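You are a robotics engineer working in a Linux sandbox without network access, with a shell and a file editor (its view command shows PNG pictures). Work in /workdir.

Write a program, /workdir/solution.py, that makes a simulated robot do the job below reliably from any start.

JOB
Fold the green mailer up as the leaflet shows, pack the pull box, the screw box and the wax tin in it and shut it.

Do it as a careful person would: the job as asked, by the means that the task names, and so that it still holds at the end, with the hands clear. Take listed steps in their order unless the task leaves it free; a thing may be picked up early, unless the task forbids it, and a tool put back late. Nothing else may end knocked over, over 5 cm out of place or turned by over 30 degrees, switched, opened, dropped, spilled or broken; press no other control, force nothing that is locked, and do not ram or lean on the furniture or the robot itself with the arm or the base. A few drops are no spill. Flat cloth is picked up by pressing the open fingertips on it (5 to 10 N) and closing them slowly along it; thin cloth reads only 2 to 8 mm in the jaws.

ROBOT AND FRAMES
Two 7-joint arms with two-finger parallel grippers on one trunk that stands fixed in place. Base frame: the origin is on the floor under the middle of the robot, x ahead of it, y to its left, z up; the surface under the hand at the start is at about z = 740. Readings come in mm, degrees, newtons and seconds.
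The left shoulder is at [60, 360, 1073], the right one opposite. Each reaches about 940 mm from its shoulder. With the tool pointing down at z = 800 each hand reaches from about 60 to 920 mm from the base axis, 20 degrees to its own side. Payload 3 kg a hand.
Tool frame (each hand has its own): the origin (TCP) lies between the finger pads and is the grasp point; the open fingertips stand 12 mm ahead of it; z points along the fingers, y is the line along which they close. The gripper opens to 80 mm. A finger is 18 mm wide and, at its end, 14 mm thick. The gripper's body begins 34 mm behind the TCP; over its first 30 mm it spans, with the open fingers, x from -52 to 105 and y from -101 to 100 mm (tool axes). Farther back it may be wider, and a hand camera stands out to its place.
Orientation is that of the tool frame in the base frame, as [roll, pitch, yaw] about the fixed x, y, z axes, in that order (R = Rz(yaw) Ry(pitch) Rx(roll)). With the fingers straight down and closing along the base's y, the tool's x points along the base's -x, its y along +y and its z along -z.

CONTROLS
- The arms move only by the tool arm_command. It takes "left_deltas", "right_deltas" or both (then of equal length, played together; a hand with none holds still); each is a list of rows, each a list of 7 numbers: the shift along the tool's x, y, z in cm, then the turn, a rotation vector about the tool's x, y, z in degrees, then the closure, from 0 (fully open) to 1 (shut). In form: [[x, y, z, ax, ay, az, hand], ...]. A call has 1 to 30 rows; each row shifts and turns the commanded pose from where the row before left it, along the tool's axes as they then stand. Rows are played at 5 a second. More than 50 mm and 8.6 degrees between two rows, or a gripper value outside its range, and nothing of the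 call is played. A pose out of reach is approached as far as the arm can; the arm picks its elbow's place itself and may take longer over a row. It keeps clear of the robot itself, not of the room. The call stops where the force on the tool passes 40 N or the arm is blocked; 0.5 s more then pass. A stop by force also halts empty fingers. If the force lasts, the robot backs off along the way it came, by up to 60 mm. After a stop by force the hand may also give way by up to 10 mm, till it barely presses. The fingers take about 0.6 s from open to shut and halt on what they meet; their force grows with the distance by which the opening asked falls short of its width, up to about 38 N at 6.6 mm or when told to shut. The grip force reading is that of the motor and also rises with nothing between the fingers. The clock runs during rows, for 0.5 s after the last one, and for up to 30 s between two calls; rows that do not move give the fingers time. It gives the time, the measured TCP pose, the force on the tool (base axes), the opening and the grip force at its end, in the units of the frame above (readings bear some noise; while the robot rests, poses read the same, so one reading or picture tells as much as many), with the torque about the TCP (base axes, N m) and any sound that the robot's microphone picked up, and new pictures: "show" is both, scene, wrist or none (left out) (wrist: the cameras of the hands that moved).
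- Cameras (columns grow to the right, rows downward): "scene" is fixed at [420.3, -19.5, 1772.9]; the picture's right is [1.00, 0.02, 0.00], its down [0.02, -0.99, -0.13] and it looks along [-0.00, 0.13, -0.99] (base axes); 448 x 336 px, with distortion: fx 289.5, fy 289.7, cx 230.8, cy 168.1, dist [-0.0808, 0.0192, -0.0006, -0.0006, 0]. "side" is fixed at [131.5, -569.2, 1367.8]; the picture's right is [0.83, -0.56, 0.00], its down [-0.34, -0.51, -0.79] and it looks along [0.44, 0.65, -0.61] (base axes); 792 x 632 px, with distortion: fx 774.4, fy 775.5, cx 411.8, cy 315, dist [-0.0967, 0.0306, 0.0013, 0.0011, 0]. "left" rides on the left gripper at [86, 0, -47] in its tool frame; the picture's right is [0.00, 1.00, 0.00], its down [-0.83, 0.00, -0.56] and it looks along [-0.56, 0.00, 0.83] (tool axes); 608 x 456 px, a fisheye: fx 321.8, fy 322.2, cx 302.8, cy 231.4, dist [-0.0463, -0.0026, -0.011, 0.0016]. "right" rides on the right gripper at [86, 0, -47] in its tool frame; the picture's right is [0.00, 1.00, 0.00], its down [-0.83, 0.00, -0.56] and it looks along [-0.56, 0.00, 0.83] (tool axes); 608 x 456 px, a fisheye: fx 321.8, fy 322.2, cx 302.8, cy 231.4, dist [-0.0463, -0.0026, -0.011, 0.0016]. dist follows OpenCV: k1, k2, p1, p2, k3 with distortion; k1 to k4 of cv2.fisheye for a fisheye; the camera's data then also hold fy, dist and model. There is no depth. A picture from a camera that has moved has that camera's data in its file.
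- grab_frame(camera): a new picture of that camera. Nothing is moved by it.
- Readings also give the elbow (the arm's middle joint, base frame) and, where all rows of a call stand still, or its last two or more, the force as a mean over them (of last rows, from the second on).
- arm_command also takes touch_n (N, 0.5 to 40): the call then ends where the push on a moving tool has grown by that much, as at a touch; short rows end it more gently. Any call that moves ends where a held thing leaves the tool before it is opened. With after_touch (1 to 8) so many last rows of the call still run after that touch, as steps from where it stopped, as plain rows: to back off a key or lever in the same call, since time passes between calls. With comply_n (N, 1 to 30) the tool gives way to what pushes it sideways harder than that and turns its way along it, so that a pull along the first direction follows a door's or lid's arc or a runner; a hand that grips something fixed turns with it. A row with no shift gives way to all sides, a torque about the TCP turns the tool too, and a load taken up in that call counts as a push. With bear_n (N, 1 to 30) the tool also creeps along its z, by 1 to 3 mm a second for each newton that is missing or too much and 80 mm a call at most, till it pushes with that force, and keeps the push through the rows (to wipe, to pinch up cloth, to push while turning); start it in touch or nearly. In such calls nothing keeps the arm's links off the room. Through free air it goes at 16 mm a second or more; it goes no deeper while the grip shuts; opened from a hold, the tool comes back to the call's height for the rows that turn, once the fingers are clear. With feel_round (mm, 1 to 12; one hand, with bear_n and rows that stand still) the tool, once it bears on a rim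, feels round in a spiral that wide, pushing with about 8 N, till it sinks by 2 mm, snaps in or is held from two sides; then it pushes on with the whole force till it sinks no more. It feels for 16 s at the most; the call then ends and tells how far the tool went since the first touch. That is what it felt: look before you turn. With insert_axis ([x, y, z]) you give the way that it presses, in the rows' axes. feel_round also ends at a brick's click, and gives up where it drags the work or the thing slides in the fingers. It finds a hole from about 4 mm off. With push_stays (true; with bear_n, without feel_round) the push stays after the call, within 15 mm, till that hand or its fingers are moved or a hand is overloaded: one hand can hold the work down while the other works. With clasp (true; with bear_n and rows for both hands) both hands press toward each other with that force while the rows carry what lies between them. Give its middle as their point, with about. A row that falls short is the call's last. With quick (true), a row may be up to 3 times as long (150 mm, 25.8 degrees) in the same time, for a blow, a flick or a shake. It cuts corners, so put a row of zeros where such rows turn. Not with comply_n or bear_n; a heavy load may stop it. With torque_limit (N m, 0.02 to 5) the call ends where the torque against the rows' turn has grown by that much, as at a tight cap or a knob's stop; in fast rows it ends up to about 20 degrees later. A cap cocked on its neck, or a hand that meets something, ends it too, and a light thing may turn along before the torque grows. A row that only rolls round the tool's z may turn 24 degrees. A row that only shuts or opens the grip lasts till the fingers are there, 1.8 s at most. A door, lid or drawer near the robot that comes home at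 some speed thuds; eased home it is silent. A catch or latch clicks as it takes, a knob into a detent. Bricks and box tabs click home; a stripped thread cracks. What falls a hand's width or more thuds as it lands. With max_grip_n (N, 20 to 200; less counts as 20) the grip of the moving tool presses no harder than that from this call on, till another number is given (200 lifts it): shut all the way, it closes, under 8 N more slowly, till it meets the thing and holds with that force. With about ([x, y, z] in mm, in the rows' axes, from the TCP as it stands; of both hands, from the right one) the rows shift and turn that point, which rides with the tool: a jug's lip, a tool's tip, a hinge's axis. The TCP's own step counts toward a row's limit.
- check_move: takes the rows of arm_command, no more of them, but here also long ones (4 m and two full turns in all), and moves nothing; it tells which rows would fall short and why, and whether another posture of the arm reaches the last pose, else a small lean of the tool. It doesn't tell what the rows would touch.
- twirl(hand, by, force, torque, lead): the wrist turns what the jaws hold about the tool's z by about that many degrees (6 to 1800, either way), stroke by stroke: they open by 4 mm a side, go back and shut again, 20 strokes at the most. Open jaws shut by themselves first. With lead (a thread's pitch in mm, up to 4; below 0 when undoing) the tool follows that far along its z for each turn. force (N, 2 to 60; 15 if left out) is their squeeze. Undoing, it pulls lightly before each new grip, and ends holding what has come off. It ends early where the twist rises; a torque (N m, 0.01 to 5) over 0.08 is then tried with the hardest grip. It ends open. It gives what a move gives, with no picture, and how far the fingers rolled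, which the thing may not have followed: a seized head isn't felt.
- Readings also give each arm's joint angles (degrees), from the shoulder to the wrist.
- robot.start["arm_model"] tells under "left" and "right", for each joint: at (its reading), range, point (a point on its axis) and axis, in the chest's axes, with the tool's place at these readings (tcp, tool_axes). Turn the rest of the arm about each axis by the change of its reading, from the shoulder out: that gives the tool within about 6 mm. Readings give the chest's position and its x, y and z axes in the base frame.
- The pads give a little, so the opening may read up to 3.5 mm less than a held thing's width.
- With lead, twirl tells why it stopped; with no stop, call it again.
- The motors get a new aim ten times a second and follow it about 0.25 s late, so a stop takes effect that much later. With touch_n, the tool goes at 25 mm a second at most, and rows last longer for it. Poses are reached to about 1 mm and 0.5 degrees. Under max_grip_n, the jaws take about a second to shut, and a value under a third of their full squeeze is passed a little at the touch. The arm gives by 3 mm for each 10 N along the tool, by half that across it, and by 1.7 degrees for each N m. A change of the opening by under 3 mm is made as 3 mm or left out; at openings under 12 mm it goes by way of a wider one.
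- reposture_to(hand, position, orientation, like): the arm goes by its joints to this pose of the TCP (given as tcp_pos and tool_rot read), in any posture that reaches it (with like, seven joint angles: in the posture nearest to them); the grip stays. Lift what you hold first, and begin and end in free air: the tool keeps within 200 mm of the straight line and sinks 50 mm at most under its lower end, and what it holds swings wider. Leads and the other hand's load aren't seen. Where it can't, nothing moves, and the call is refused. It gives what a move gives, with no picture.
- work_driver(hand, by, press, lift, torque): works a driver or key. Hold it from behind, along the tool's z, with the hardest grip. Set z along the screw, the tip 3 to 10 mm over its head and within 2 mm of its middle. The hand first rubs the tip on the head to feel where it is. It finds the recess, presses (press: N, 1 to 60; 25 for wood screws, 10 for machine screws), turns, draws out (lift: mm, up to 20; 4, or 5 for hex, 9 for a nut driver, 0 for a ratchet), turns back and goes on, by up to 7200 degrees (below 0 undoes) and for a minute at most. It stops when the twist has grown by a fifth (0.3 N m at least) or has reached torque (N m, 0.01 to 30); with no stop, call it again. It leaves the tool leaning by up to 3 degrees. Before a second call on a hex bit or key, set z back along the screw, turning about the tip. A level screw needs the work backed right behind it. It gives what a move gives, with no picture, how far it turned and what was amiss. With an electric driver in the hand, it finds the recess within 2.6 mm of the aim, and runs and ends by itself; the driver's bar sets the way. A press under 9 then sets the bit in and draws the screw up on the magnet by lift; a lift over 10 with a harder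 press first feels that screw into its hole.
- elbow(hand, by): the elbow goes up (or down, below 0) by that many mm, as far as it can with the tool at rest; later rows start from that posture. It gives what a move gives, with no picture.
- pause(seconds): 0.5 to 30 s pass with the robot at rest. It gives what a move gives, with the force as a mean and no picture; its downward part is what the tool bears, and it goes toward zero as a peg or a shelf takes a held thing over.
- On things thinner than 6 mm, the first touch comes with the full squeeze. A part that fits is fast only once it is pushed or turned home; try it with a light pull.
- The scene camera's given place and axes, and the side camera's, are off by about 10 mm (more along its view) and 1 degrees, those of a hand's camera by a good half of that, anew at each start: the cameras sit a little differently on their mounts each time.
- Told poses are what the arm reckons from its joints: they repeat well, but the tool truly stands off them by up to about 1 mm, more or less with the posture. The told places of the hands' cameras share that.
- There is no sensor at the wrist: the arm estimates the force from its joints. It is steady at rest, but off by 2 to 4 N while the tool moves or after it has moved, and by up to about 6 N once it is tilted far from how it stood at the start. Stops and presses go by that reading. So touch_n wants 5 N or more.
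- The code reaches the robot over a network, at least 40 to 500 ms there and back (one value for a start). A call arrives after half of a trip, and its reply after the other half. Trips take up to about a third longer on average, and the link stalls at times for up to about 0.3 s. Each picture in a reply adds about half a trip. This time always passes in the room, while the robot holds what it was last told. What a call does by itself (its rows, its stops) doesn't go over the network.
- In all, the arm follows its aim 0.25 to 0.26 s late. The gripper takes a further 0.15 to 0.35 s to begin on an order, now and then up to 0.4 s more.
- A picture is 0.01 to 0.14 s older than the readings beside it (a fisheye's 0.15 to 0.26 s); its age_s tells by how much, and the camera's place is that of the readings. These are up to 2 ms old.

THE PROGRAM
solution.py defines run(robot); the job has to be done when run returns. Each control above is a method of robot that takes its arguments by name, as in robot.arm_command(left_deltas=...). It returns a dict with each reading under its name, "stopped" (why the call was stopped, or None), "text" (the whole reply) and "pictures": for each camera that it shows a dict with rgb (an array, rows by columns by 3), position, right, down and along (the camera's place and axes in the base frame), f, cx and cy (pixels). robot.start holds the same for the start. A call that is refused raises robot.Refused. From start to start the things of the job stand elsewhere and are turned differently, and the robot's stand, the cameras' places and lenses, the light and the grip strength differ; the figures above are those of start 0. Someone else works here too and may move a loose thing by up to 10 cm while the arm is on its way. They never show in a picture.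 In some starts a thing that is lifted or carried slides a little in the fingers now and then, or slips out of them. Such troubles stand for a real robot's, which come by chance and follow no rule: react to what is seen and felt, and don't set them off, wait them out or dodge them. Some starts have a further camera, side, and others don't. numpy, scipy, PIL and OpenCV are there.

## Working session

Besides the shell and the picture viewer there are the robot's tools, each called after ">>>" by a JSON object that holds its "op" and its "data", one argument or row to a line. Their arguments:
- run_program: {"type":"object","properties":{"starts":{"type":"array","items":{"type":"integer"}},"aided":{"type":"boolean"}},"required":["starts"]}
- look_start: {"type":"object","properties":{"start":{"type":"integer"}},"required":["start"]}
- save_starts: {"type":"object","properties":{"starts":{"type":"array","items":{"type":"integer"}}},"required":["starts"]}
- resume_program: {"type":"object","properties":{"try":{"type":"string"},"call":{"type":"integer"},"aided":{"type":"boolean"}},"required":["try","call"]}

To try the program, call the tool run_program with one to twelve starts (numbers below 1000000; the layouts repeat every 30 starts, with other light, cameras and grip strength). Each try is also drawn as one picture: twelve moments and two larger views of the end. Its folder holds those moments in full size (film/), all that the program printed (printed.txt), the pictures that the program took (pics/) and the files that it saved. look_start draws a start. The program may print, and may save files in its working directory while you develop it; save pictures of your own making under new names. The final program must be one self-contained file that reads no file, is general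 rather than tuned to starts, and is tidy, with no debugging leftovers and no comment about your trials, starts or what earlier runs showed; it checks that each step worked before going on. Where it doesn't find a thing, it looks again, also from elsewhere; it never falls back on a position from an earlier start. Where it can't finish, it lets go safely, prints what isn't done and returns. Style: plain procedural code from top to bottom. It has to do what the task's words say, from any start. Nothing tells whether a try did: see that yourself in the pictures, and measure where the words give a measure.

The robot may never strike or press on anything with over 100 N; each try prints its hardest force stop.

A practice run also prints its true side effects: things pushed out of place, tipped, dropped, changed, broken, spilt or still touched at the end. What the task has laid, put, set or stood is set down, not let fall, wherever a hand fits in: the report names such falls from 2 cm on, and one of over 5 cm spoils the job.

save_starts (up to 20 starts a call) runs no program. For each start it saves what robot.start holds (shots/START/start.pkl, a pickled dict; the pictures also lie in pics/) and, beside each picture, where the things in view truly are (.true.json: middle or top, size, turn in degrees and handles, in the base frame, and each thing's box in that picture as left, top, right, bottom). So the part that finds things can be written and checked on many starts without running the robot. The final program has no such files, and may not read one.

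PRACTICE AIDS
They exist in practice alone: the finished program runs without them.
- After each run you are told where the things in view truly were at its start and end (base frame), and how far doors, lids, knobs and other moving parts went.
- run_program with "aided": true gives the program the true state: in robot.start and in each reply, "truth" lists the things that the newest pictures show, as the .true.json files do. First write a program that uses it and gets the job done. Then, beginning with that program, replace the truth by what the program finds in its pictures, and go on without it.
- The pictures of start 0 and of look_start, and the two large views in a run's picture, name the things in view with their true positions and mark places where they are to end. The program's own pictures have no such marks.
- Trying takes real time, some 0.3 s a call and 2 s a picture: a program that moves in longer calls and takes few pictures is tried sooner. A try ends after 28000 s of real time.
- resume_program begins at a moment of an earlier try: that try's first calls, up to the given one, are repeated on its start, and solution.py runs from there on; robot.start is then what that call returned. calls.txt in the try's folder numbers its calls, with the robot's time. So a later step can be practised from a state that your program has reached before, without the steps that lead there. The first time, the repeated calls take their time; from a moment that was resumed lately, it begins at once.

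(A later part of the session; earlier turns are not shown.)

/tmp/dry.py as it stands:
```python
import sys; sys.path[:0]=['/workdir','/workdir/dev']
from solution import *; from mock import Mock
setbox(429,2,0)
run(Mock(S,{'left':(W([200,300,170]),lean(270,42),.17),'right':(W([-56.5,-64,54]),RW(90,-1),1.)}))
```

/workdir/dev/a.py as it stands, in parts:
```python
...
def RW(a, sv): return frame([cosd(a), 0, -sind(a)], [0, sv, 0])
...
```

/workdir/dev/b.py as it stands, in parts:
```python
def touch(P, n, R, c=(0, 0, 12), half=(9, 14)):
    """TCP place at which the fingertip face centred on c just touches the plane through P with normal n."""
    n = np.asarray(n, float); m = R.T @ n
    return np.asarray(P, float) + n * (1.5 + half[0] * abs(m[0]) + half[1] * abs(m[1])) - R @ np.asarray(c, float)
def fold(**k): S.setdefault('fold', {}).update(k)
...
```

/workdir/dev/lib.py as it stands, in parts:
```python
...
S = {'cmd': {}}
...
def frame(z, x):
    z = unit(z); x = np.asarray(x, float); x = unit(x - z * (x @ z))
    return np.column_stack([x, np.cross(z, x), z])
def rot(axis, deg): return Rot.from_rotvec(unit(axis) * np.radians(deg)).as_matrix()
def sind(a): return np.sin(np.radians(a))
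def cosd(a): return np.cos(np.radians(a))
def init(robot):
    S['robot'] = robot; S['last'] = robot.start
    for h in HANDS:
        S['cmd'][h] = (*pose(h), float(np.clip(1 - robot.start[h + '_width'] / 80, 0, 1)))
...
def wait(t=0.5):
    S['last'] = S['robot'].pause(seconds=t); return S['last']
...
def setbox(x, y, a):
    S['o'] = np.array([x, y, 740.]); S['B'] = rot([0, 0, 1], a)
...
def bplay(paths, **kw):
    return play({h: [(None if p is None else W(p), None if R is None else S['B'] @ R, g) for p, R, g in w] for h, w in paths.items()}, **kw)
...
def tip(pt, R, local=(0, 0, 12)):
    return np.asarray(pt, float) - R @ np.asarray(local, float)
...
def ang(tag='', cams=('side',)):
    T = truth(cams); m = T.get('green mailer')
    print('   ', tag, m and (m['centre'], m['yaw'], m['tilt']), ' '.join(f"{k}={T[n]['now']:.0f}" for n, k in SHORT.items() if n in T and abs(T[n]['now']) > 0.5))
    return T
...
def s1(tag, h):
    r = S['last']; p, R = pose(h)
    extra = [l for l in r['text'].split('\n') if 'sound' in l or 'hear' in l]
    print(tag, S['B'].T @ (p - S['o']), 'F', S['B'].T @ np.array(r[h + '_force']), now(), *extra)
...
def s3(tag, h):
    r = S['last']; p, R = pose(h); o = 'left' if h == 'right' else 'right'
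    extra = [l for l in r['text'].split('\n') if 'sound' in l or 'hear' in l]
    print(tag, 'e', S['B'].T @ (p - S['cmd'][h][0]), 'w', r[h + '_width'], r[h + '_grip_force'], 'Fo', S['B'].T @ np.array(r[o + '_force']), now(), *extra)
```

>>> {"op": "resume_program", "data": {
  "try": "024_start2",
  "call": 29,
  "aided": true
}}

```text
start 2: the program ran to its end; ended at 180 s after 17 calls; force stops 0; side effects: mailer front is still touched; picture: runs/025_start2/film.png
truly, at the start (base frame, mm): green mailer middle [380.0, 88.0, 741.0], turned -95.0 degrees; pull box middle [494.0, 335.0, 753.0], turned -100.0 degrees; green mailer inside top [384.0, 88.0, 743.0], turned -95.0 degrees; screw box middle [386.0, -291.0, 748.0], turned -98.0 degrees; wax tin middle [480.0, -307.0, 749.0], turned -96.0 degrees; green mailer left lid wing middle [560.0, 176.0, 741.0], turned to 0.0 degrees (shut 90.0, open 0.0); green mailer left back ear middle [474.0, 195.0, 741.0], turned to 0.0 degrees (shut 90.0, open 0.0); green mailer left inner wall middle [396.0, 276.0, 741.0], turned to 0.0 degrees (shut 90.0, open 0.0); green mailer left wall top middle [394.0, 244.0, 741.0], turned to 0.0 degrees (shut 90.0, open 0.0); green mailer left outer wall middle [391.0, 211.0, 741.0], turned to -0.0 degrees (shut 90.0, open 0.0); green mailer lid middle [550.0, 73.0, 741.0], turned to -0.0 degrees (shut 90.0, open 0.0); green mailer back wall middle [466.0, 81.0, 741.0], turned to -0.0 degrees (shut 90.0, open 0.0); green mailer tuck flap middle [630.0, 66.0, 741.0], turned to -0.0 degrees (shut 90.0, open 0.0); green mailer left front ear middle [306.0, 210.0, 741.0], turned to -0.0 degrees (shut 90.0, open 0.0); green mailer right lid wing middle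 [541.0, -30.0, 741.0], turned to 0.0 degrees (shut 90.0, open 0.0); mailer leaflet middle [824.0, 32.0, 873.0], turned -97.0 degrees
truly, at the end (base frame, mm): green mailer middle [422.0, 1.0, 741.0], turned -90.0 degrees; pull box middle [498.0, 332.0, 753.0], turned -95.0 degrees; green mailer inside top [426.0, 1.0, 743.0], turned -90.0 degrees; screw box middle [386.0, -291.0, 748.0], turned -98.0 degrees; wax tin middle [480.0, -307.0, 749.0], turned -96.0 degrees; green mailer right front ear middle [368.0, -114.0, 770.0], turned to 0.0 degrees (shut 90.0, open 0.0); green mailer front wall middle [367.0, 0.0, 771.0], turned to 92.5 degrees (shut 90.0, open 0.0); green mailer right outer wall middle [423.0, -122.0, 742.0], turned to 0.4 degrees (shut 90.0, open 0.0); green mailer left inner wall middle [421.0, 189.0, 742.0], turned to -0.1 degrees (shut 90.0, open 0.0); green mailer left wall top middle [421.0, 157.0, 742.0], turned to -0.2 degrees (shut 90.0, open 0.0); green mailer right wall top middle [423.0, -155.0, 742.0], turned to -0.0 degrees (shut 90.0, open 0.0); green mailer left lid wing middle [516.0, 105.0, 850.0], turned to 0.1 degrees (shut 90.0, open 0.0); green mailer right back ear middle [489.0, -114.0, 768.0], turned to 0.2 degrees (shut 90.0, open 0.0); green mailer left outer wall middle [422.0, 124.0, 742.0], turned to 0.1 degrees (shut 90.0, open 0.0); green mailer back wall middle [489.0, 1.0, 769.0], turned to 70.5 degrees (shut 90.0, open 0.0); green mailer left back ear middle [464.0, 92.0, 776.0], turned to 86.6 degrees (shut 90.0, open 0.0)
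truly, parts that move: green mailer left lid wing turns from 90 (shut) to 0 (open) degrees: 0 at the start, 0 to 0.2 on the way, 0.1 at the end; green mailer left back ear turns from 90 (shut) to 0 (open) degrees: 0 at the start, 0 to 148.8 on the way, 86.6 at the end; green mailer left inner wall turns from 90 (shut) to 0 (open) degrees: 0 at the start, -0.1 to 0 on the way, -0.1 at the end; green mailer left wall top turns from 90 (shut) to 0 (open) degrees: 0 at the start, -0.2 to 0 on the way, -0.2 at the end; green mailer left outer wall turns from 90 (shut) to 0 (open) degrees: -0 at the start, -1.7 to 2.2 on the way, 0.1 at the end; green mailer lid turns from 90 (shut) to 0 (open) degrees: -0 at the start, -0 to 12.7 on the way, 0.3 at the end; green mailer back wall turns from 90 (shut) to 0 (open) degrees: -0 at the start, -0 to 139.5 on the way, 70.5 at the end; green mailer tuck flap turns from 90 (shut) to 0 (open) degrees: -0 at the start, -0 to 0.4 on the way, 0.3 at the end
hold e [0.5 1.7 0.3] w 3.4 32.7 Fo [0.8 1.3 1.4] ([427.0, 2.0, 741.0], -89.0, 0) FW=89.2 BW=69.5 LID=0.3 Lfe=-1.3 Row=0.5 Rwg=0.3
fe-15 e [ 0.2  0.5 -0.9] w 36.0 0.0 Fo [ 7.   1.6 18.6] ([426.0, 2.0, 741.0], -89.0, 0) FW=90.6 BW=69.5 Lfe=-1.3 Row=0.5
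fe90 e [-0.1  0.   0. ] w 35.8 0.0 Fo [ 5.7  1.3 19.4] ([426.0, 1.0, 741.0], -90.0, 0) FW=91.1 Lfe=88.9 Row=0.5
fe145 e [ 0.1  0.3 -0.3] w 35.8 0.1 Fo [ 6.3  1.6 18.4] ([425.0, 1.0, 742.0], -90.0, 0) FW=91.2 BW=69.5 Lfe=140.0 Row=0.5
released e [ 0.4  0.3 -0.3] w 36.0 0.0 Fo [ 5.3  1.7 18.1] ([423.0, 1.0, 741.0], -89.0, 0) FW=92.6 BW=69.5 Lfe=114.7 Row=0.4
behind e [ 0.7  0.5 -0.2] w 0.0 25.9 Fo [ 4.5  1.9 19.3] ([423.0, 1.0, 741.0], -90.0, 0) FW=92.5 BW=69.5 Row=0.4
be0 e [0.6 0.7 0.4] w 0.0 25.4 Fo [ 3.5  0.3 21.2] ([423.0, 1.0, 741.0], -89.0, 0) FW=92.5 Lfe=100.3 Lbe=9.4 Row=0.4
be50 e [0.6 1.1 0.1] w 0.0 25.3 Fo [ 2.3 -0.5 21.8] ([422.0, 1.0, 741.0], -89.0, 0) FW=92.5 Lfe=100.3 Lbe=39.0 Row=0.4
be90 e [-0.1  0.8  0.2] w 0.0 25.7 Fo [ 3.9  2.7 17.5] ([422.0, 1.0, 742.0], -89.0, 0) FW=92.5 BW=90.3 Lfe=100.2 Lbe=87.9 Row=0.4
released e [0.2 0.1 0.8] w 0.0 25.7 Fo [ 2.2 -1.2 22.7] ([422.0, 1.0, 741.0], -89.0, 0) FW=92.5 Lfe=100.2 Lbe=42.8 Row=0.4
again e [0.3 0.5 0.5] w 36.0 0.1 Fo [ 2.2 -0.7 22.3] ([422.0, 1.0, 741.0], -89.0, 0) FW=92.5 Lfe=100.1 Lbe=42.8 Row=0.4
be100 e [-0.1  1.   0.3] w 35.8 0.0 Fo [ 1.3 -1.  23.9] ([422.0, 1.0, 741.0], -89.0, 0) FW=92.5 BW=81.8 Lfe=100.1 Lbe=98.0 Row=0.4
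be150 e [0.1 1.1 0.6] w 35.8 0.0 Fo [ 2.2 -0.5 21.1] ([423.0, 1.0, 741.0], -90.0, 0) FW=92.5 BW=77.4 Lfe=100.1 Lbe=148.8 Row=0.4
released e [-0.5  1.3 -0.4] w 36.0 0.0 Fo [ 3.1  0.7 18.7] ([422.0, 1.0, 741.0], -90.0, 0) FW=92.5 BW=70.5 Lbe=86.6 Row=0.4
     ([422.0, 1.0, 741.0], -90.0, 0) FW=92 BW=70 Lbe=87
```

```bash
cd /workdir; tail -3 runs/025_start2/calls.txt; cat > dev/c.py <<'E'
def holdpose(sv, tilt=0, a=90, dz=0, V=64, r=54):
    p = np.array([-56.5 - r * cosd(a), V * sv, 1.5 + r * sind(a) + dz]); o = np.array([56.5, 0, 0]); Q = rot([0, 1, 0], tilt)
    return o + Q @ (p - o), Q @ RW(a, sv), None
def sidepose(s, t, roll):
    """leaning outward by t; roll 0: camera on top, roll 90: camera in front"""
    z = np.array([0, -s * sind(t), -cosd(t)]); top = np.array([0, -s * cosd(t), sind(t)])
    return frame(z, cosd(roll) * top + sind(roll) * np.array([-1, 0, 0]))
def raise_side(K, H, s):
    k = 'L' if s > 0 else 'R'
    S['skip'] = (k + 'ow', k + 'iw', k + 'wt', 'FW')
    R0 = sidepose(s, 46, 0); U = -32
    def at(a, R, u=U, r=108, **kw): return touch([u, s * (93.5 + r * cosd(a)), 1.5 + r * sind(a)], [0, s * sind(a), -cosd(a)], R, **kw), R, None
    low = tip([U, s * 232, 2], R0, (-9, 0, 12))
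    bplay({K: [(low + [0, 0, 100], R0, 1.), (low, R0, 1.)], H: [holdpose(-s, 0), holdpose(-s, 18)]}); s3('tilted', K)
    bplay({K: [(low + [0, -s * 15, 0], R0, 1.), (low + [0, -s * 20, 10], R0, 1.), at(22, R0, r=112)], H: [holdpose(-s, 18), holdpose(-s, 18), holdpose(-s, 12)]}, step=5); s3('under', K)
    bplay({K: [at(30, R0, r=110), at(35, R0)], H: [holdpose(-s, 0, dz=2), holdpose(-s, 0, dz=-1)]}, step=5); s3('35', K)
    bplay({K: [at(a, sidepose(s, 46 - 16 * f, 90 * f), U * (1 - .8 * f)) for a, f in zip(np.linspace(40, 80, 9), np.linspace(0, 1, 9))]}, step=10); s3('80', K)
def roll_side(K, H, s):
    k = 'L' if s > 0 else 'R'; fold(**{k + 'ow': 90})
    o = 38; U = -6; c = (0, -s * (o / 2 + 7), 12)
    def over(f, t):
        R = sidepose(s, t, 90); h = np.array([U, s * (93.5 - 7 * sind(f / 2)), 61 + 7 * cosd(f / 2)])
        d = np.array([0, -s * sind(f), cosd(f)]); n = np.array([0, s * cosd(f), sind(f)])
        p = touch(h + 45 * d, n, R, c, (9, 7))
        gap = s * (p + R @ [0, s * o / 2, 12])[1] - 95.5
        if gap < 0 and f > 30: p = p + d * gap / sind(f)
        return p, R, 1 - o / 80
    bplay({K: [over(-22, 30)]}, step=3); s3('open', K)
    for fs, t in (((-15, -5, 5), 28), ((15, 25, 35), 26), ((45, 55, 65), 24), ((75, 85, 95), 22), ((105, 115), 16), ((125, 135), 8), ((142,), 3)):
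        bplay({K: [over(f, t) for f in fs]}, step=6); s3(f'f{fs[-1]}', K)
    R = sidepose(s, 0, 90)
    for w in (30, 22, 14):
        bplay({K: [([U, s * (95.5 - w / 2), 38], R, 1 - w / 80)] * 2}); s3(f'w{w}', K)
    bplay({K: [([U, s * 90, 38], R, 1.)] * 3}); s3('shut', K)
    bplay({K: [([U, s * 90, 38], R, .6)] * 3}); s3('opened', K)
    bplay({K: [([U, s * 90, 110], R, .6)]}); s3('up', K)
E
cat > /tmp/run.py <<'E'
def run(robot):
    init(robot); setbox(422.5, 1.5, 0); fold(FW=90, BW=72, Lfe=90, Lbe=87)
    S['cmd']['right'] = (*S['cmd']['right'][:2], 1.)
    bplay({'right': [holdpose(-1, dz=1)]}, step=3, astep=3); s3('hold', 'right')
    raise_side('left', 'right', 1)
    roll_side('left', 'right', 1)
    if 'Mock' not in str(robot): ang()
E
cat dev/lib.py dev/a.py dev/b.py dev/c.py /tmp/run.py > solution.py; python3 /tmp/dry.py | grep -B0 -A1 '!' | cut -c1-200
```

```text
44 176.4 s pause
45 179.7 s arm_command
46 179.8 s grab_frame
      ! r.tip+/FW=-6@0 r.tip-/FW=-2@2 r.mid+/FW=1@0
hold e [-0.  0.  0.] w 0.0 5 Fo [0. 0. 0.] None 
--
      ! l.body/Liw=-5@5 l.block/Liw=4@5
f65 e [ 0. -0.  0.] w 38.0 5 Fo [0. 0. 0.] None 
      ! l.body/Liw=-19@2 l.block/Liw=-8@2
f95 e [ 0. -0.  0.] w 38.0 5 Fo [0. 0. 0.] None 
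      ! l.body/Liw=-19@0 l.block/Liw=-15@0
f115 e [ 0. -0.  0.] w 38.0 5 Fo [0. 0. 0.] None 
      ! l.body/Liw=-19@0 l.block/Liw=-15@0 l.stalk/Liw=-1@3
f135 e [ 0. -0.  0.] w 38.0 5 Fo [0. 0. 0.] None 
      ! l.body/Liw=-19@0 l.block/Liw=-8@0 l.stalk/Liw=2@0
f142 e [ 0. -0.  0.] w 38.0 5 Fo [0. 0. 0.] None 
      ! l.body/Liw=-19@0 l.block/Liw=-5@0 l.flange/Liw=4@0 l.body/Lwt=5@0 l.stalk/Liw=6@0
w30 e [ 0. -0.  0.] w 30.0 5 Fo [0. 0. 0.] None 
      ! l.body/Liw=-19@0 l.block/Liw=-9@0 l.stalk/Liw=2@0 l.flange/Liw=4@0 l.body/Lwt=5@0
w22 e [ 0. -0.  0.] w 22.0 5 Fo [0. 0. 0.] None 
      ! l.body/Liw=-19@0 l.block/Liw=-13@0 l.stalk/Liw=-2@0 l.flange/Liw=4@0 l.body/Lwt=5@0
w14 e [ 0. -0.  0.] w 14.000000000000004 5 Fo [0. 0. 0.] None 
      ! l.body/Liw=-19@0 l.block/Liw=-15@0 l.stalk/Liw=-4@0 l.tip+/Lfe=-2@0 l.tip-/Lfe=-1@0 l.root+/Lfe=0@0 l.mid+/Lfe=0@0
shut e [ 0. -0.  0.] w 0.0 5 Fo [0. 0. 0.] None 
      ! l.body/Liw=-19@0 l.block/Liw=-15@0 l.stalk/Liw=-4@0 l.flange/Liw=4@0 l.body/Lwt=5@0
opened e [ 0. -0.  0.] w 32.0 5 Fo [0. 0. 0.] None 
      ! l.body/Liw=-19@0 l.block/Liw=-15@0 body><wrist=7@1
up e [ 0. -0.  0.] w 32.0 5 Fo [0. 0. 0.] None 
```

```bash
cd /workdir; sed -i 's/bplay({K: \[(\[U, s \* 90, 110\], R, .6)\]})/bplay({K: [([U, s * 90, 80], R, .6), ([U, s * 200, 150], R, .6)]})/' dev/c.py; cat dev/lib.py dev/a.py dev/b.py dev/c.py /tmp/run.py > solution.py
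```

```text
(no output)
```

>>> {"op": "resume_program", "data": {
  "try": "025_start2",
  "call": 46,
  "aided": true
}}

```text
start 2: the program ran to its end; ended at 218 s after 20 calls; force stops 1, the hardest at 50 N; side effects: mailer front is still touched; picture: runs/026_start2/film.png
truly, at the start (base frame, mm): green mailer middle [380.0, 88.0, 741.0], turned -95.0 degrees; pull box middle [494.0, 335.0, 753.0], turned -100.0 degrees; green mailer inside top [384.0, 88.0, 743.0], turned -95.0 degrees; screw box middle [386.0, -291.0, 748.0], turned -98.0 degrees; wax tin middle [480.0, -307.0, 749.0], turned -96.0 degrees; green mailer left lid wing middle [560.0, 176.0, 741.0], turned to 0.0 degrees (shut 90.0, open 0.0); green mailer left back ear middle [474.0, 195.0, 741.0], turned to 0.0 degrees (shut 90.0, open 0.0); green mailer left inner wall middle [396.0, 276.0, 741.0], turned to 0.0 degrees (shut 90.0, open 0.0); green mailer left wall top middle [394.0, 244.0, 741.0], turned to 0.0 degrees (shut 90.0, open 0.0); green mailer left outer wall middle [391.0, 211.0, 741.0], turned to -0.0 degrees (shut 90.0, open 0.0); green mailer lid middle [550.0, 73.0, 741.0], turned to -0.0 degrees (shut 90.0, open 0.0); green mailer back wall middle [466.0, 81.0, 741.0], turned to -0.0 degrees (shut 90.0, open 0.0); green mailer tuck flap middle [630.0, 66.0, 741.0], turned to -0.0 degrees (shut 90.0, open 0.0); green mailer left front ear middle [306.0, 210.0, 741.0], turned to -0.0 degrees (shut 90.0, open 0.0); green mailer right lid wing middle [541.0, -30.0, 741.0], turned to 0.0 degrees (shut 90.0, open 0.0); mailer leaflet middle [824.0, 32.0, 873.0], turned -97.0 degrees
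truly, at the end (base frame, mm): green mailer middle [424.0, -1.0, 742.0], turned -90.0 degrees; pull box middle [498.0, 332.0, 753.0], turned -95.0 degrees; green mailer inside top [428.0, -1.0, 743.0], turned -90.0 degrees; screw box middle [386.0, -291.0, 748.0], turned -98.0 degrees; wax tin middle [480.0, -307.0, 749.0], turned -96.0 degrees; green mailer right front ear middle [366.0, -116.0, 770.0], turned to 0.0 degrees (shut 90.0, open 0.0); green mailer front wall middle [367.0, -1.0, 771.0], turned to 88.7 degrees (shut 90.0, open 0.0); green mailer right outer wall middle [423.0, -124.0, 742.0], turned to 0.5 degrees (shut 90.0, open 0.0); green mailer right wall top middle [423.0, -157.0, 742.0], turned to -0.0 degrees (shut 90.0, open 0.0); green mailer left wall top middle [425.0, 131.0, 790.0], turned to 33.7 degrees (shut 90.0, open 0.0); green mailer left inner wall middle [424.0, 107.0, 809.0], turned to 64.8 degrees (shut 90.0, open 0.0); green mailer right back ear middle [488.0, -116.0, 769.0], turned to 0.2 degrees (shut 90.0, open 0.0); green mailer back wall middle [489.0, -1.0, 770.0], turned to 74.1 degrees (shut 90.0, open 0.0); green mailer left lid wing middle [512.0, 102.0, 852.0], turned to 0.1 degrees (shut 90.0, open 0.0); green mailer right inner wall middle [423.0, -189.0, 742.0], turned to -0.0 degrees (shut 90.0, open 0.0); green mailer left outer wall middle [424.0, 111.0, 764.0], turned to 49.7 degrees (shut 90.0, open 0.0)
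truly, parts that move: green mailer left lid wing turns from 90 (shut) to 0 (open) degrees: 0 at the start, 0 to 0.2 on the way, 0.1 at the end; green mailer left back ear turns from 90 (shut) to 0 (open) degrees: 0 at the start, 0 to 148.8 on the way, 89.2 at the end; green mailer left inner wall turns from 90 (shut) to 0 (open) degrees: 0 at the start, -0.1 to 112.8 on the way, 64.8 at the end; green mailer left wall top turns from 90 (shut) to 0 (open) degrees: 0 at the start, -0.2 to 65.5 on the way, 33.7 at the end; green mailer left outer wall turns from 90 (shut) to 0 (open) degrees: -0 at the start, -0 to 90.5 on the way, 49.7 at the end; green mailer lid turns from 90 (shut) to 0 (open) degrees: -0 at the start, -0 to 0.3 on the way, 0.3 at the end; green mailer back wall turns from 90 (shut) to 0 (open) degrees: -0 at the start, -0 to 90.3 on the way, 74.1 at the end; green mailer tuck flap turns from 90 (shut) to 0 (open) degrees: -0 at the start, -0 to -0 on the way, -0 at the end
65 e [ 0.3 -0.4  1.4] w 38.2 0.3 Fo [ 0.7 -1.5 20.8] ([424.0, -2.0, 741.0], -91.0, 0) FW=88.4 BW=70.8 Lfe=89.4 Lbe=92.3 Low=88.6 Lwt=48.5 Liw=12.9 Row=0.8
f95 e [ 0.4 -0.5  9.2] w 37.2 0.1 Fo [-1.3 -2.5 22.1] ([424.0, -2.0, 741.0], -91.0, 0) FW=88.4 BW=70.9 Lfe=89.1 Lbe=90.3 Low=85.6 Lwt=65.5 Liw=12.4 Row=0.8
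  TEXT stops so far: 1, the hardest at 50 N stopped in row 2 (left hand): the force on the tool passed its limit at 50 N (the readings are from after the stop); the commanded pose is now the measured one
  stopped: stopped in row 2 (left hand): the force on the tool passed its limit at 50 N (the readings are from after the stop); the commanded pose is now the measured one
f115 e [0. 0. 0.] w 38.4 0.8 Fo [ 0.9 -0.9 -1.1] ([425.0, -2.0, 742.0], -90.0, 0) FW=88.6 BW=71.0 Lfe=89.3 Lbe=95.1 Low=87.8 Lwt=64.0 Liw=19.4 Row=0.8
  TEXT stops so far: 1, the hardest at 50 N
f135 e [ 0.6 -1.7  3.4] w 38.6 1.7 Fo [ 0.7  1.7 -0.6] ([424.0, -2.0, 741.0], -91.0, 0) FW=88.7 BW=71.1 Lfe=89.5 Lbe=92.2 Low=89.9 Lwt=38.1 Liw=94.0 Row=0.7
  TEXT stops so far: 1, the hardest at 50 N
f142 e [ 0.9 -3.4  5.1] w 38.6 1.8 Fo [ 0.9  2.2 -0.8] ([424.0, -1.0, 741.0], -90.0, 0) FW=88.6 BW=71.2 Lfe=89.4 Lbe=89.0 Low=88.7 Lwt=35.9 Liw=99.9 Row=0.7
  TEXT stops so far: 1, the hardest at 50 N
w30 e [ 1.2 -4.2  7.4] w 33.7 22.1 Fo [ 2.5  4.8 -1.9] ([424.0, 0.0, 741.0], -90.0, 0) FW=88.4 BW=71.6 Lfe=89.5 Lbe=89.2 Low=89.3 Lwt=31.1 Liw=109.0 Row=0.7
  TEXT stops so far: 1, the hardest at 50 N
w22 e [ 1.1 -6.2  7.3] w 31.1 29.0 Fo [ 2.   5.9 -2.2] ([424.0, 0.0, 741.0], -90.0, 0) FW=88.4 BW=72.0 Lfe=89.5 Lbe=89.3 Low=89.5 Lwt=30.6 Liw=111.7 Row=0.7
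  TEXT stops so far: 1, the hardest at 50 N
w14 e [ 1.  -8.4  7.5] w 30.4 26.4 Fo [ 3.1 10.5 -3.6] ([424.0, 2.0, 741.0], -90.0, 0) FW=88.2 BW=72.3 Lfe=89.5 Lbe=89.3 Low=89.5 Lwt=31.2 Liw=112.0 Row=0.6
  TEXT stops so far: 1, the hardest at 50 N
shut e [ 1.2 -8.6  7.2] w 29.1 28.9 Fo [ 3.1 11.7 -3.6] ([425.0, 3.0, 741.0], -90.0, 0) FW=88.0 BW=72.7 Lfe=89.5 Lbe=89.3 Low=89.5 Lwt=32.1 Liw=112.8 Row=0.6
  TEXT stops so far: 1, the hardest at 50 N
opened e [  0.5 -12.6   9.9] w 31.6 6.3 Fo [0.  1.8 0.9] ([424.0, -1.0, 742.0], -90.0, 0) FW=88.5 BW=73.5 Lfe=89.4 Lbe=89.2 Low=89.1 Lwt=33.2 Liw=107.1 Row=0.6
  TEXT stops so far: 1, the hardest at 50 N
up e [-1.   0.6 -1.5] w 33.0 0.0 Fo [ 1.   1.8 -0.2] ([424.0, -1.0, 742.0], -90.0, 0) FW=88.7 BW=74.0 Low=49.7 Lwt=33.7 Liw=64.8 Row=0.5
     ([424.0, -1.0, 742.0], -90.0, 0) FW=89 BW=74 Low=50 Lwt=34 Liw=65
```

```bash
cd /workdir; head -14 runs/026_start2/printed.txt; cat runs/026_start2/calls.txt | tail -21 | tr '\n' ';'
```

```text
hold e [-0.6  1.1 -1.6] w 2.7 32.7 Fo [ 0.6  0.9 -1. ] ([422.0, 1.0, 741.0], -90.0, 0) FW=88.7 BW=70.5 Lbe=86.6 Row=0.4
tilted e [ 1.1 -0.3  0.7] w 0.0 25.7 Fo [1.8 1.  4.2] ([427.0, -1.0, 755.0], -90.0, 13) FW=92.5 BW=70.7 Lfe=82.2 Row=0.7
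under e [ 0.6 -0.2  0.3] w 0.0 25.4 Fo [ 3.5 -0.9  2.5] ([425.0, -2.0, 750.0], -90.0, 8) FW=91.5 BW=70.7 Lfe=82.7 Lbe=86.6 Low=10.6 Lwt=9.1 Liw=8.3 Row=1.2
35 e [ 0.4 -0.2  1. ] w 0.0 26.4 Fo [ 0.4 -2.5 21.8] ([424.0, -2.0, 741.0], -91.0, 0) FW=88.4 BW=70.8 Lfe=82.2 Lbe=86.6 Low=26.2 Lwt=9.4 Liw=8.4 Row=0.8
80 e [ 0.1 -0.3  1. ] w 0.0 25.8 Fo [-0.4 -2.2 23.1] ([424.0, -2.0, 741.0], -91.0, 0) FW=88.3 Lfe=87.8 Lbe=86.6 Low=72.5 Lwt=6.3 Liw=5.6 Row=0.8
open e [ 0.5 -0.8  1. ] w 37.9 0.0 Fo [-0.2 -2.7 21.5] ([424.0, -2.0, 741.0], -91.0, 0) FW=88.3 Lfe=88.0 Lbe=86.6 Low=75.2 Lwt=4.8 Liw=4.3 Row=0.8
f5 e [ 0.4 -1.5  0.4] w 37.9 0.0 Fo [-0.1 -1.6 21.8] ([424.0, -2.0, 741.0], -91.0, 0) FW=88.4 Lfe=89.2 Lbe=88.3 Low=86.9 Lwt=5.2 Liw=4.4 Row=0.8
f35 e [ 0.5 -0.3  1.1] w 37.8 0.0 Fo [-0.3 -2.2 22.2] ([424.0, -2.0, 741.0], -91.0, 0) FW=88.4 Lfe=90.1 Lbe=91.6 Low=90.5 Lwt=16.9 Liw=13.3 Row=0.8
f65 e [ 0.3 -0.4  1.4] w 38.2 0.3 Fo [ 0.7 -1.5 20.8] ([424.0, -2.0, 741.0], -91.0, 0) FW=88.4 BW=70.8 Lfe=89.4 Lbe=92.3 Low=88.6 Lwt=48.5 Liw=12.9 Row=0.8
f95 e [ 0.4 -0.5  9.2] w 37.2 0.1 Fo [-1.3 -2.5 22.1] ([424.0, -2.0, 741.0], -91.0, 0) FW=88.4 BW=70.9 Lfe=89.1 Lbe=90.3 Low=85.6 Lwt=65.5 Liw=12.4 Row=0.8
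  TEXT stops so far: 1, the hardest at 50 N stopped in row 2 (left hand): the force on the tool passed its limit at 50 N (the readings are from after the stop); the commanded pose is now the measured one
  stopped: stopped in row 2 (left hand): the force on the tool passed its limit at 50 N (the readings are from after the stop); the commanded pose is now the measured one
f115 e [0. 0. 0.] w 38.4 0.8 Fo [ 0.9 -0.9 -1.1] ([425.0, -2.0, 742.0], -90.0, 0) FW=88.6 BW=71.0 Lfe=89.3 Lbe=95.1 Low=87.8 Lwt=64.0 Liw=19.4 Row=0.8
  TEXT stops so far: 1, the hardest at 50 N
46 179.8 s grab_frame;47 181.1 s arm_command;48 185.7 s arm_command;49 188.4 s arm_command;50 190.4 s arm_command;51 194.5 s arm_command;52 196.5 s arm_command;53 198.4 s arm_command;54 200.2 s arm_command;55 202.1 s arm_command;56 203.3 s arm_command;57 204.5 s arm_command;58 206.7 s arm_command;59 207.6 s arm_command;60 209.1 s arm_command;61 210.7 s arm_command;62 211.8 s arm_command;63 213.0 s arm_command;64 215.6 s arm_command;65 217.7 s arm_command;66 217.8 s grab_frame;
```

View /workdir/runs/026_start2/film.png

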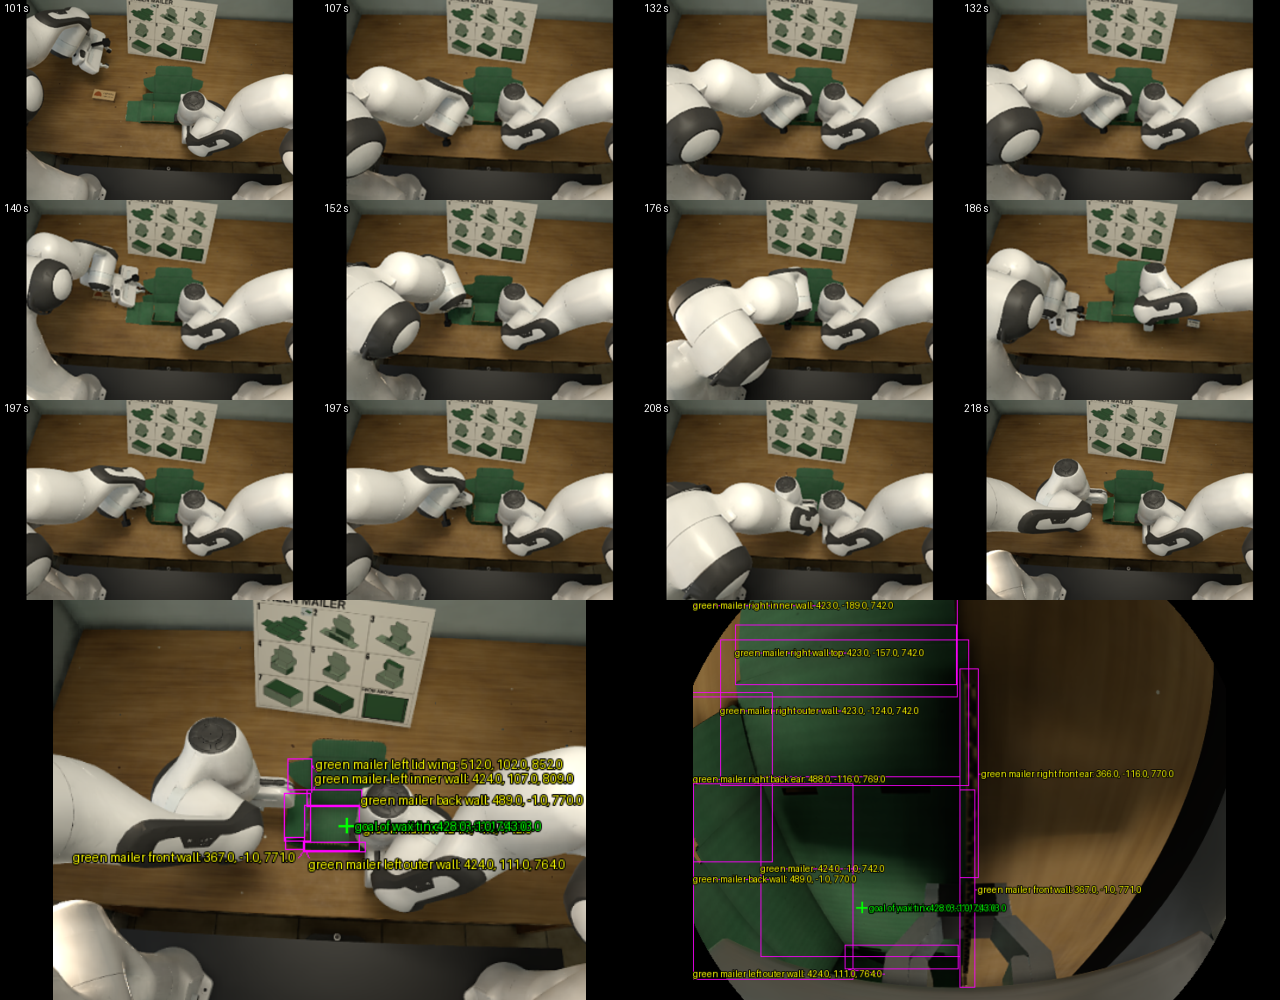

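```bash
cd /workdir; cut -c1-230 runs/024_start2/printed.txt | tail -22
```

```text
push e [-2.5  0.1 -0.3] w 77.1 4.0 Fo [ 0.5  2.6 12.2] ([383.0, 88.0, 742.0], -95.0, 0) 
lift e [-2.4  0.4  1.1] w 77.1 3.8 Fo [ 3.3  2.6 10.7] ([398.0, 86.0, 779.0], -95.0, 41) FW=7.0 BW=40.7 LID=0.4 Row=1.4
off e [ 0.2  0.  -0.2] w 76.0 0.1 Fo [ 1.9  2.9 10.9] ([386.0, 87.0, 757.0], -95.0, 16) FW=1.1 BW=15.9 LID=0.4 Row=2.0
fork e [ 0.3  0.  -0.1] w 40.2 0.4 Fo [ 1.5  3.7 12.5] ([403.0, 86.0, 784.0], -95.0, 48) FW=3.4 BW=47.9 LID=0.4 Row=2.0
grip e [-3.3  0.5  3.7] w 2.5 33.0 Fo [ 2.5  3.2 10.5] ([407.0, 86.0, 787.0], -95.0, 53) FW=2.6 BW=52.4 LID=0.4 Row=2.1
moved e [-0.4  0.   0.1] w 2.5 33.1 Fo [ 1.3 -0.5 -0.1] ([455.0, 0.0, 788.0], -90.0, 46) FW=8.3 BW=40.8 Row=0.9
hold [180.3  46.6  18. ] F [-2.8  3.7 11.3] ([455.0, 0.0, 788.0], -90.0, 46) FW=8.1 BW=40.0 LID=5.8 TF=0.4 Row=0.9
105 e [ 1.6  0.8 10.9] w 2.7 33.1 Fo [0.9 2.5 9.8] ([499.0, 0.0, 798.0], -90.0, 94) FW=12.6 BW=94.4 TF=0.4 Low=0.3 Row=1.0
free e [ 3.9  1.5 10.8] w 2.7 32.8 Fo [ 1.5  1.2 -1.7] ([499.0, 1.0, 798.0], -89.0, 96) FW=9.2 BW=96.4 Lfe=-1.4
125 e [-0.4  0.8  1.3] w 2.7 33.2 Fo [ 0.6  1.3 -0.1] ([499.0, 0.0, 786.0], -90.0, 129) FW=-3.4 BW=128.9 LID=0.5 TF=0.4 Lfe=-1.4
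[3.1 0.  4.4]
135 e [0.6 0.5 2.3] w 2.7 32.9 Fo [0.6 1.6 0.2] ([507.0, 0.0, 782.0], -89.0, 139) FW=-2.4 BW=136.0 LID=2.8 TF=0.4 Lfe=-1.4 Rbe=-0.5 Row=-0.5
[1.3 1.1 6.5]
  TEXT the right wrist leant on something, up to 7 N
145 e [-2.  -0.4  4.2] w 2.7 32.7 Fo [ 0.   2.1 -0.6] ([509.0, -1.0, 782.0], -90.0, 152) FW=-3.4 BW=138.9 LID=12.7 TF=0.4 Lfe=-1.4 Rbe=-2.2 Row=-1.9 Rwg=0.3
[ 4.8  0.3 10.4]
dwell e [-2.5 -0.7  4.1] w 2.7 33.0 Fo [0.3 2.1 0.1] ([508.0, -1.0, 782.0], -90.0, 152) FW=-3.3 BW=139.5 LID=11.9 TF=0.3 Lfe=-1.3 Rbe=-3.4 Row=-1.9 Rwg=0.3
85 e [0.5 0.1 7.5] w 2.7 32.9 Fo [0.3 1.6 0.6] ([465.0, 0.0, 798.0], -90.0, 93) FW=-7.3 BW=92.9 LID=0.4 Lfe=-1.3 Low=-0.8 Row=-0.8 Rwg=0.3
55 e [-1.2  0.1  0. ] w 2.5 32.8 Fo [-0.8  0.8  0.1] ([451.0, 0.0, 785.0], -90.0, 50) FW=4.6 BW=69.2 Lfe=-1.3 Row=0.3 Rwg=0.3
flat e [-0.9  0.2  2.9] w 3.2 33.5 Fo [-0.6  1.6  0.6] ([428.0, 0.0, 741.0], -90.0, 0) FW=48.9 BW=69.4 LID=0.3 Lfe=-1.3 Row=0.5 Rwg=0.3
F90 e [4.  1.7 7.9] w 3.2 33.2 Fo [0.8 1.4 1.3] ([429.0, 2.0, 741.0], -90.0, 0) FW=83.8 BW=69.5 LID=0.3 Lfe=-1.3 Row=0.5 Rwg=0.3
     ([429.0, 2.0, 741.0], -90.0, 0) FW=84 BW=70 Lfe=-1
```

```bash
cd /workdir; cat > /tmp/run.py <<'E'
def run(robot):
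    init(robot); setbox(405, 0, 0); L = 'right'; sv = -1; V = -62; S['odd'] = 1
    S['cmd'][L] = (*S['cmd'][L][:2], 1.)
    def P(b, lag=0, dz=0):
        a = b - lag
        return np.array([56.5 - 113 * cosd(b) - 53 * cosd(a), V, 1.5 + 113 * sind(b) + 53 * sind(a) + dz]), RW(b - 1.4 * lag, sv), None
    def F(tag): s1(tag, L)
    F('start')
    for b, lag in ((130, 4), (135, 7), (140, 10), (144, 10)):
        bplay({L: [P(b, lag)]}, step=5); F(b)
    bplay({L: [P(141, 10)]}, step=5); F('back'); wait(25); F('dwell')
    bplay({L: [P(b) for b in range(130, 84, -5)]}, step=15); F(85)
    for b in (80, 75, 70, 55): bplay({L: [P(b)]}, step=15); F(b)
    bplay({L: [P(b, max(0, b - 125) * .6) for b in range(60, 141, 5)]}, step=15); F(140)
    for b in (145, 150, 155): bplay({L: [P(b, 11)]}, step=5); F(b)
    bplay({L: [P(151, 11)]}, step=5); F('back'); wait(25); F('dwell')
    bplay({L: [P(b, max(0, b - 125) * .6) for b in range(140, 84, -5)]}, step=15); F(85)
    for b in (75, 55): bplay({L: [P(b)]}, step=15); F(b)
E
cat dev/lib.py dev/a.py dev/b.py dev/c.py /tmp/run.py > solution.py
```

```text
(no output)
```

>>> {"op": "resume_program", "data": {
  "try": "024_start2",
  "call": 21,
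  "aided": true
}}

```text
start 2: the program ran to its end; ended at 141 s after 20 calls; force stops 0; side effects: mailer front is still touched; picture: runs/027_start2/film.png
truly, at the start (base frame, mm): green mailer middle [380.0, 88.0, 741.0], turned -95.0 degrees; pull box middle [494.0, 335.0, 753.0], turned -100.0 degrees; green mailer inside top [384.0, 88.0, 743.0], turned -95.0 degrees; screw box middle [386.0, -291.0, 748.0], turned -98.0 degrees; wax tin middle [480.0, -307.0, 749.0], turned -96.0 degrees; green mailer left lid wing middle [560.0, 176.0, 741.0], turned to 0.0 degrees (shut 90.0, open 0.0); green mailer left back ear middle [474.0, 195.0, 741.0], turned to 0.0 degrees (shut 90.0, open 0.0); green mailer left inner wall middle [396.0, 276.0, 741.0], turned to 0.0 degrees (shut 90.0, open 0.0); green mailer left wall top middle [394.0, 244.0, 741.0], turned to 0.0 degrees (shut 90.0, open 0.0); green mailer left outer wall middle [391.0, 211.0, 741.0], turned to -0.0 degrees (shut 90.0, open 0.0); green mailer lid middle [550.0, 73.0, 741.0], turned to -0.0 degrees (shut 90.0, open 0.0); green mailer back wall middle [466.0, 81.0, 741.0], turned to -0.0 degrees (shut 90.0, open 0.0); green mailer tuck flap middle [630.0, 66.0, 741.0], turned to -0.0 degrees (shut 90.0, open 0.0); green mailer left front ear middle [306.0, 210.0, 741.0], turned to -0.0 degrees (shut 90.0, open 0.0); green mailer right lid wing middle [541.0, -30.0, 741.0], turned to 0.0 degrees (shut 90.0, open 0.0); mailer leaflet middle [824.0, 32.0, 873.0], turned -97.0 degrees
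truly, at the end (base frame, mm): green mailer middle [429.0, -1.0, 788.0], turned -90.0 degrees; pull box middle [498.0, 335.0, 753.0], turned -96.0 degrees; green mailer inside top [433.0, -1.0, 786.0], turned -90.0 degrees; screw box middle [386.0, -291.0, 748.0], turned -98.0 degrees; wax tin middle [480.0, -307.0, 749.0], turned -96.0 degrees; green mailer right front ear middle [381.0, -115.0, 857.0], turned to 0.0 degrees (shut 90.0, open 0.0); green mailer front wall middle [380.0, -1.0, 858.0], turned to 0.8 degrees (shut 90.0, open 0.0); green mailer right outer wall middle [430.0, -124.0, 788.0], turned to 0.2 degrees (shut 90.0, open 0.0); green mailer right wall top middle [430.0, -156.0, 788.0], turned to 0.0 degrees (shut 90.0, open 0.0); green mailer right inner wall middle [430.0, -189.0, 789.0], turned to 0.0 degrees (shut 90.0, open 0.0); green mailer left front ear middle [379.0, 114.0, 856.0], turned to -1.3 degrees (shut 90.0, open 0.0); green mailer right back ear middle [490.0, -115.0, 750.0], turned to 0.0 degrees (shut 90.0, open 0.0); green mailer back wall middle [491.0, 0.0, 750.0], turned to 69.3 degrees (shut 90.0, open 0.0); green mailer left outer wall middle [429.0, 122.0, 788.0], turned to 0.3 degrees (shut 90.0, open 0.0); green mailer right lid wing middle [572.0, -104.0, 778.0], turned to 0.3 degrees (shut 90.0, open 0.0); green mailer lid middle [571.0, 0.0, 777.0], turned to 6.2 degrees (shut 90.0, open 0.0)
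truly, parts that move: green mailer left lid wing turns from 90 (shut) to 0 (open) degrees: 0 at the start, 0 to 0.2 on the way, 0.2 at the end; green mailer left back ear turns from 90 (shut) to 0 (open) degrees: 0 at the start, 0 to 0.1 on the way, 0.1 at the end; green mailer left inner wall turns from 90 (shut) to 0 (open) degrees: 0 at the start, -0.1 to 0 on the way, -0.1 at the end; green mailer left wall top turns from 90 (shut) to 0 (open) degrees: 0 at the start, -0.2 to 0 on the way, -0.2 at the end; green mailer left outer wall turns from 90 (shut) to 0 (open) degrees: -0 at the start, -1.7 to 2.2 on the way, 0.3 at the end; green mailer lid turns from 90 (shut) to 0 (open) degrees: -0 at the start, -0 to 22.9 on the way, 6.2 at the end; green mailer back wall turns from 90 (shut) to 0 (open) degrees: -0 at the start, -0 to 140.2 on the way, 69.3 at the end; green mailer tuck flap turns from 90 (shut) to 0 (open) degrees: -0 at the start, -0 to 0.4 on the way, 0.3 at the end
30) FW=-3.9 BW=129.3 LID=0.5 TF=0.4 Lfe=-1.4
135 [170.4 -61.6 124.8] F [ 1.5 -0.3  7.4] ([503.0, 0.0, 782.0], -90.0, 135) FW=-7.7 BW=134.4 LID=0.5 TF=0.4 Lfe=-1.4
140 [178.6 -61.6 118. ] F [ 3.   0.  12.4] ([506.0, 0.0, 780.0], -90.0, 140) FW=-9.4 BW=137.6 LID=2.0 TF=0.3 Lfe=-1.4 Rbe=-0.5 Row=-2.0
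144 [187.5 -61.9 111.4] F [ 4.9  1.1 15.6] ([509.0, 0.0, 780.0], -90.0, 144) FW=-8.8 BW=138.7 LID=5.2 TF=0.3 Lfe=-1.4 Rbe=-1.0 Row=-2.8
back [181.3 -61.9 116.1] F [ 4.2  0.9 12.3] ([507.0, 0.0, 780.0], -90.0, 141) FW=-9.1 BW=138.0 LID=2.8 TF=0.3 Lfe=-1.4 Rbe=-0.7 Row=-2.8
dwell [181.1 -62.  116. ] F [ 3.8  1.1 12.3] ([506.0, 0.0, 780.0], -90.0, 141) FW=-9.1 BW=138.0 LID=2.8 TF=0.3 Lfe=-1.4 Rbe=-0.6 Row=-2.8
85 [ 41.8 -62.1 167.8] F [ 2.  -0.4  3.8] ([454.0, 0.0, 798.0], -90.0, 87) FW=-1.3 BW=86.8 Lfe=-1.4 Low=-1.0 Row=-0.8
80 [ 27.1 -62.1 166.4] F [-0.5  0.7  5.2] ([449.0, 0.0, 798.0], -90.0, 82) FW=-1.3 BW=81.5 Lfe=-1.4 Low=-0.9 Row=-0.9
75 [ 12.3 -61.7 163.6] F [-1.  -2.7  5.4] ([444.0, 0.0, 797.0], -90.0, 77) FW=-1.4 BW=76.5 Lfe=-1.3 Low=-0.7 Row=-0.7
70 [ -2.3 -61.6 159.3] F [ 0.6 -0.9  7.1] ([439.0, 0.0, 795.0], -90.0, 71) FW=-1.0 BW=71.1 Lfe=-1.3 Row=-0.4
55 [-39.1 -62.3 136.8] F [ 0.4 -0.3 -2. ] ([430.0, -1.0, 787.0], -90.0, 54) FW=1.4 BW=68.3 Lfe=-1.3
140 [178.6 -61.9 117.5] F [ 1.6  0.8 10.8] ([505.0, -1.0, 780.0], -90.0, 140) FW=-8.6 BW=137.6 LID=2.2 TF=0.3 Lfe=-1.3 Rbe=-0.5 Row=-2.1
145 [188.  -62.2 110.6] F [ 4.5 -2.6 15.2] ([509.0, -1.0, 780.0], -90.0, 145) FW=-9.8 BW=138.9 LID=6.1 TF=0.3 Lfe=-1.3 Rbe=-1.2 Row=-2.9
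150 [196.9 -62.5  99.6] F [ 9.3 -1.2 19.8] ([509.0, -1.0, 781.0], -90.0, 153) FW=-10.7 BW=139.9 LID=12.9 TF=0.3 Lfe=-1.3 Rbe=-2.3 Row=-3.1 Rwg=0.3
155 [202.1 -63.   84.8] F [ 5.9  2.2 11.9] ([507.0, -1.0, 781.0], -90.0, 163) FW=-13.3 BW=140.2 LID=22.9 TF=0.3 Lfe=-1.3 Rbe=-4.0 Row=-2.1 Rwg=0.3
back [195.7 -63.   93. ] F [ 1.  -0.9 10.7] ([504.0, -1.0, 782.0], -90.0, 159) FW=-14.4 BW=139.7 LID=19.4 TF=0.3 Lfe=-1.3 Rbe=-4.0 Row=-1.9 Rwg=0.3
dwell [195.5 -62.8  93.1] F [ 0.4 -0.6 11.1] ([504.0, -1.0, 782.0], -90.0, 159) FW=-14.8 BW=139.7 LID=19.5 TF=0.3 Lfe=-1.3 Rbe=-4.1 Row=-1.9 Rwg=0.3
85 [ 42.  -62.1 167.7] F [0.4 2.  2.2] ([456.0, -1.0, 798.0], -90.0, 85) BW=85.5 LID=6.2 Lfe=-1.3 Low=-0.8 Row=-0.8 Rwg=0.3
75 [ 13.4 -61.7 162.7] F [0.4 1.  3.3] ([446.0, 0.0, 796.0], -90.0, 75) BW=75.0 LID=6.2 Lfe=-1.3 Row=-0.6 Rwg=0.3
55 [-39.1 -61.9 138. ] F [ 3.2  1.3 -1. ] ([429.0, -1.0, 788.0], -90.0, 54) FW=0.8 BW=69.3 LID=6.2 Lfe=-1.3 Low=0.3 Rwg=0.3
```

```bash
cd /workdir; grep -l "FW=15[01]" runs/*/printed.txt; f=$(grep -l "FW=15[01]" runs/*/printed.txt | tail -1); d=$(dirname $f); sed -n '/^def run/,$p' $d/solution.py | cut -c1-220; cut -c1-200 $f | tail -22
```

```text
dirname: missing operand
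Try 'dirname --help' for more information.
sed: can't read /solution.py: No such file or directory
```

```bash
cd /workdir; grep -l -E "FW=1[45][0-9]" runs/*/printed.txt </dev/null; for r in 014 015 016 017 018 019 020; do echo $r $(grep -o -E "FW=[0-9.]+" runs/${r}_start2/printed.txt | tr '\n' ' ' | cut -c1-200); done
```

```text
014 FW=5.6 FW=10.1
015 FW=0.3 FW=1.0 FW=1.0 FW=1.1 FW=1.1 FW=0.9 FW=0.4 FW=0.4 FW=0.4
016 FW=3.4 FW=7.2 FW=10.7
017
018
019 FW=0.7 FW=3.4 FW=6.1 FW=6.4 FW=7.0 FW=0.9
020 FW=3.5 FW=6.0
```

```bash
cd /workdir; grep -l -E "1[45][0-9]\.[0-9]" runs/0{0,1,2}*/printed.txt </dev/null | tr '\n' ' '; for r in 006 007 008 009 010 011 012 013; do echo $r $(grep -o -E "(FW|front wall)[=: ']+[0-9.]+" runs/${r}_start2/printed.txt | tr '\n' ' ' | cut -c1-260); done
```

```text
runs/003_start2/printed.txt runs/004_start2/printed.txt runs/005_start2/printed.txt runs/022_start2/printed.txt runs/025_start2/printed.txt runs/027_start2/printed.txt 006 FW=0.5 FW=0.5 FW=0.5 FW=0.5 FW=0.5 FW=0.5
007 FW=0.4 FW=1.0 FW=1.6 FW=1.3 FW=1.3 FW=1.3 FW=1.3 FW=1.3 FW=0.6 FW=1.0 FW=2.2 FW=1.7 FW=1.3 FW=1.3 FW=1.3 FW=1.3 FW=1.0 FW=1.0 FW=1.0 FW=1.0 FW=1.0 FW=1.0 FW=1.0 FW=1.0
008 FW=0.3 FW=0.8 FW=1.5 FW=2.8 FW=4.1 FW=7.9
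009 FW=0.9 FW=0.9 FW=0.9 FW=0.9 FW=0.9 FW=0.9 FW=0.9 FW=0.9 FW=1 FW=0.9 FW=0.9 FW=0.9 FW=0.9 FW=0.9 FW=0.9 FW=0.9 FW=0.9 FW=0.9 FW=0.9 FW=0.9 FW=0.9 FW=0.9 FW=0.9 FW=0.9 FW=0.9 FW=0.9 FW=1
010 FW=0.8 FW=2.4 FW=4.0 FW=8.0 FW=10.4 FW=12.6 FW=2.4 FW=2 FW=2.4 FW=2.4 FW=2.4 FW=2.4 FW=2.4 FW=2.4 FW=2.4 FW=2.4 FW=2.4 FW=2.4 FW=2.4 FW=2.4 FW=2.4 FW=2.4 FW=2.4 FW=2.4 FW=2.4 FW=2.5 FW=2.5 FW=2.5 FW=2
011 FW=3.4 FW=6.9 FW=9.9 FW=13.4 FW=0.3 FW=0.3 FW=0.3 FW=0.3 FW=0.3 FW=0.6 FW=0.6
012 FW=0.3 FW=0.4 FW=0.4 FW=0.4 FW=0.4 FW=0.4 FW=0.4 FW=0.4 FW=0.4 FW=0.7
013 FW=0.8 FW=4.9
```

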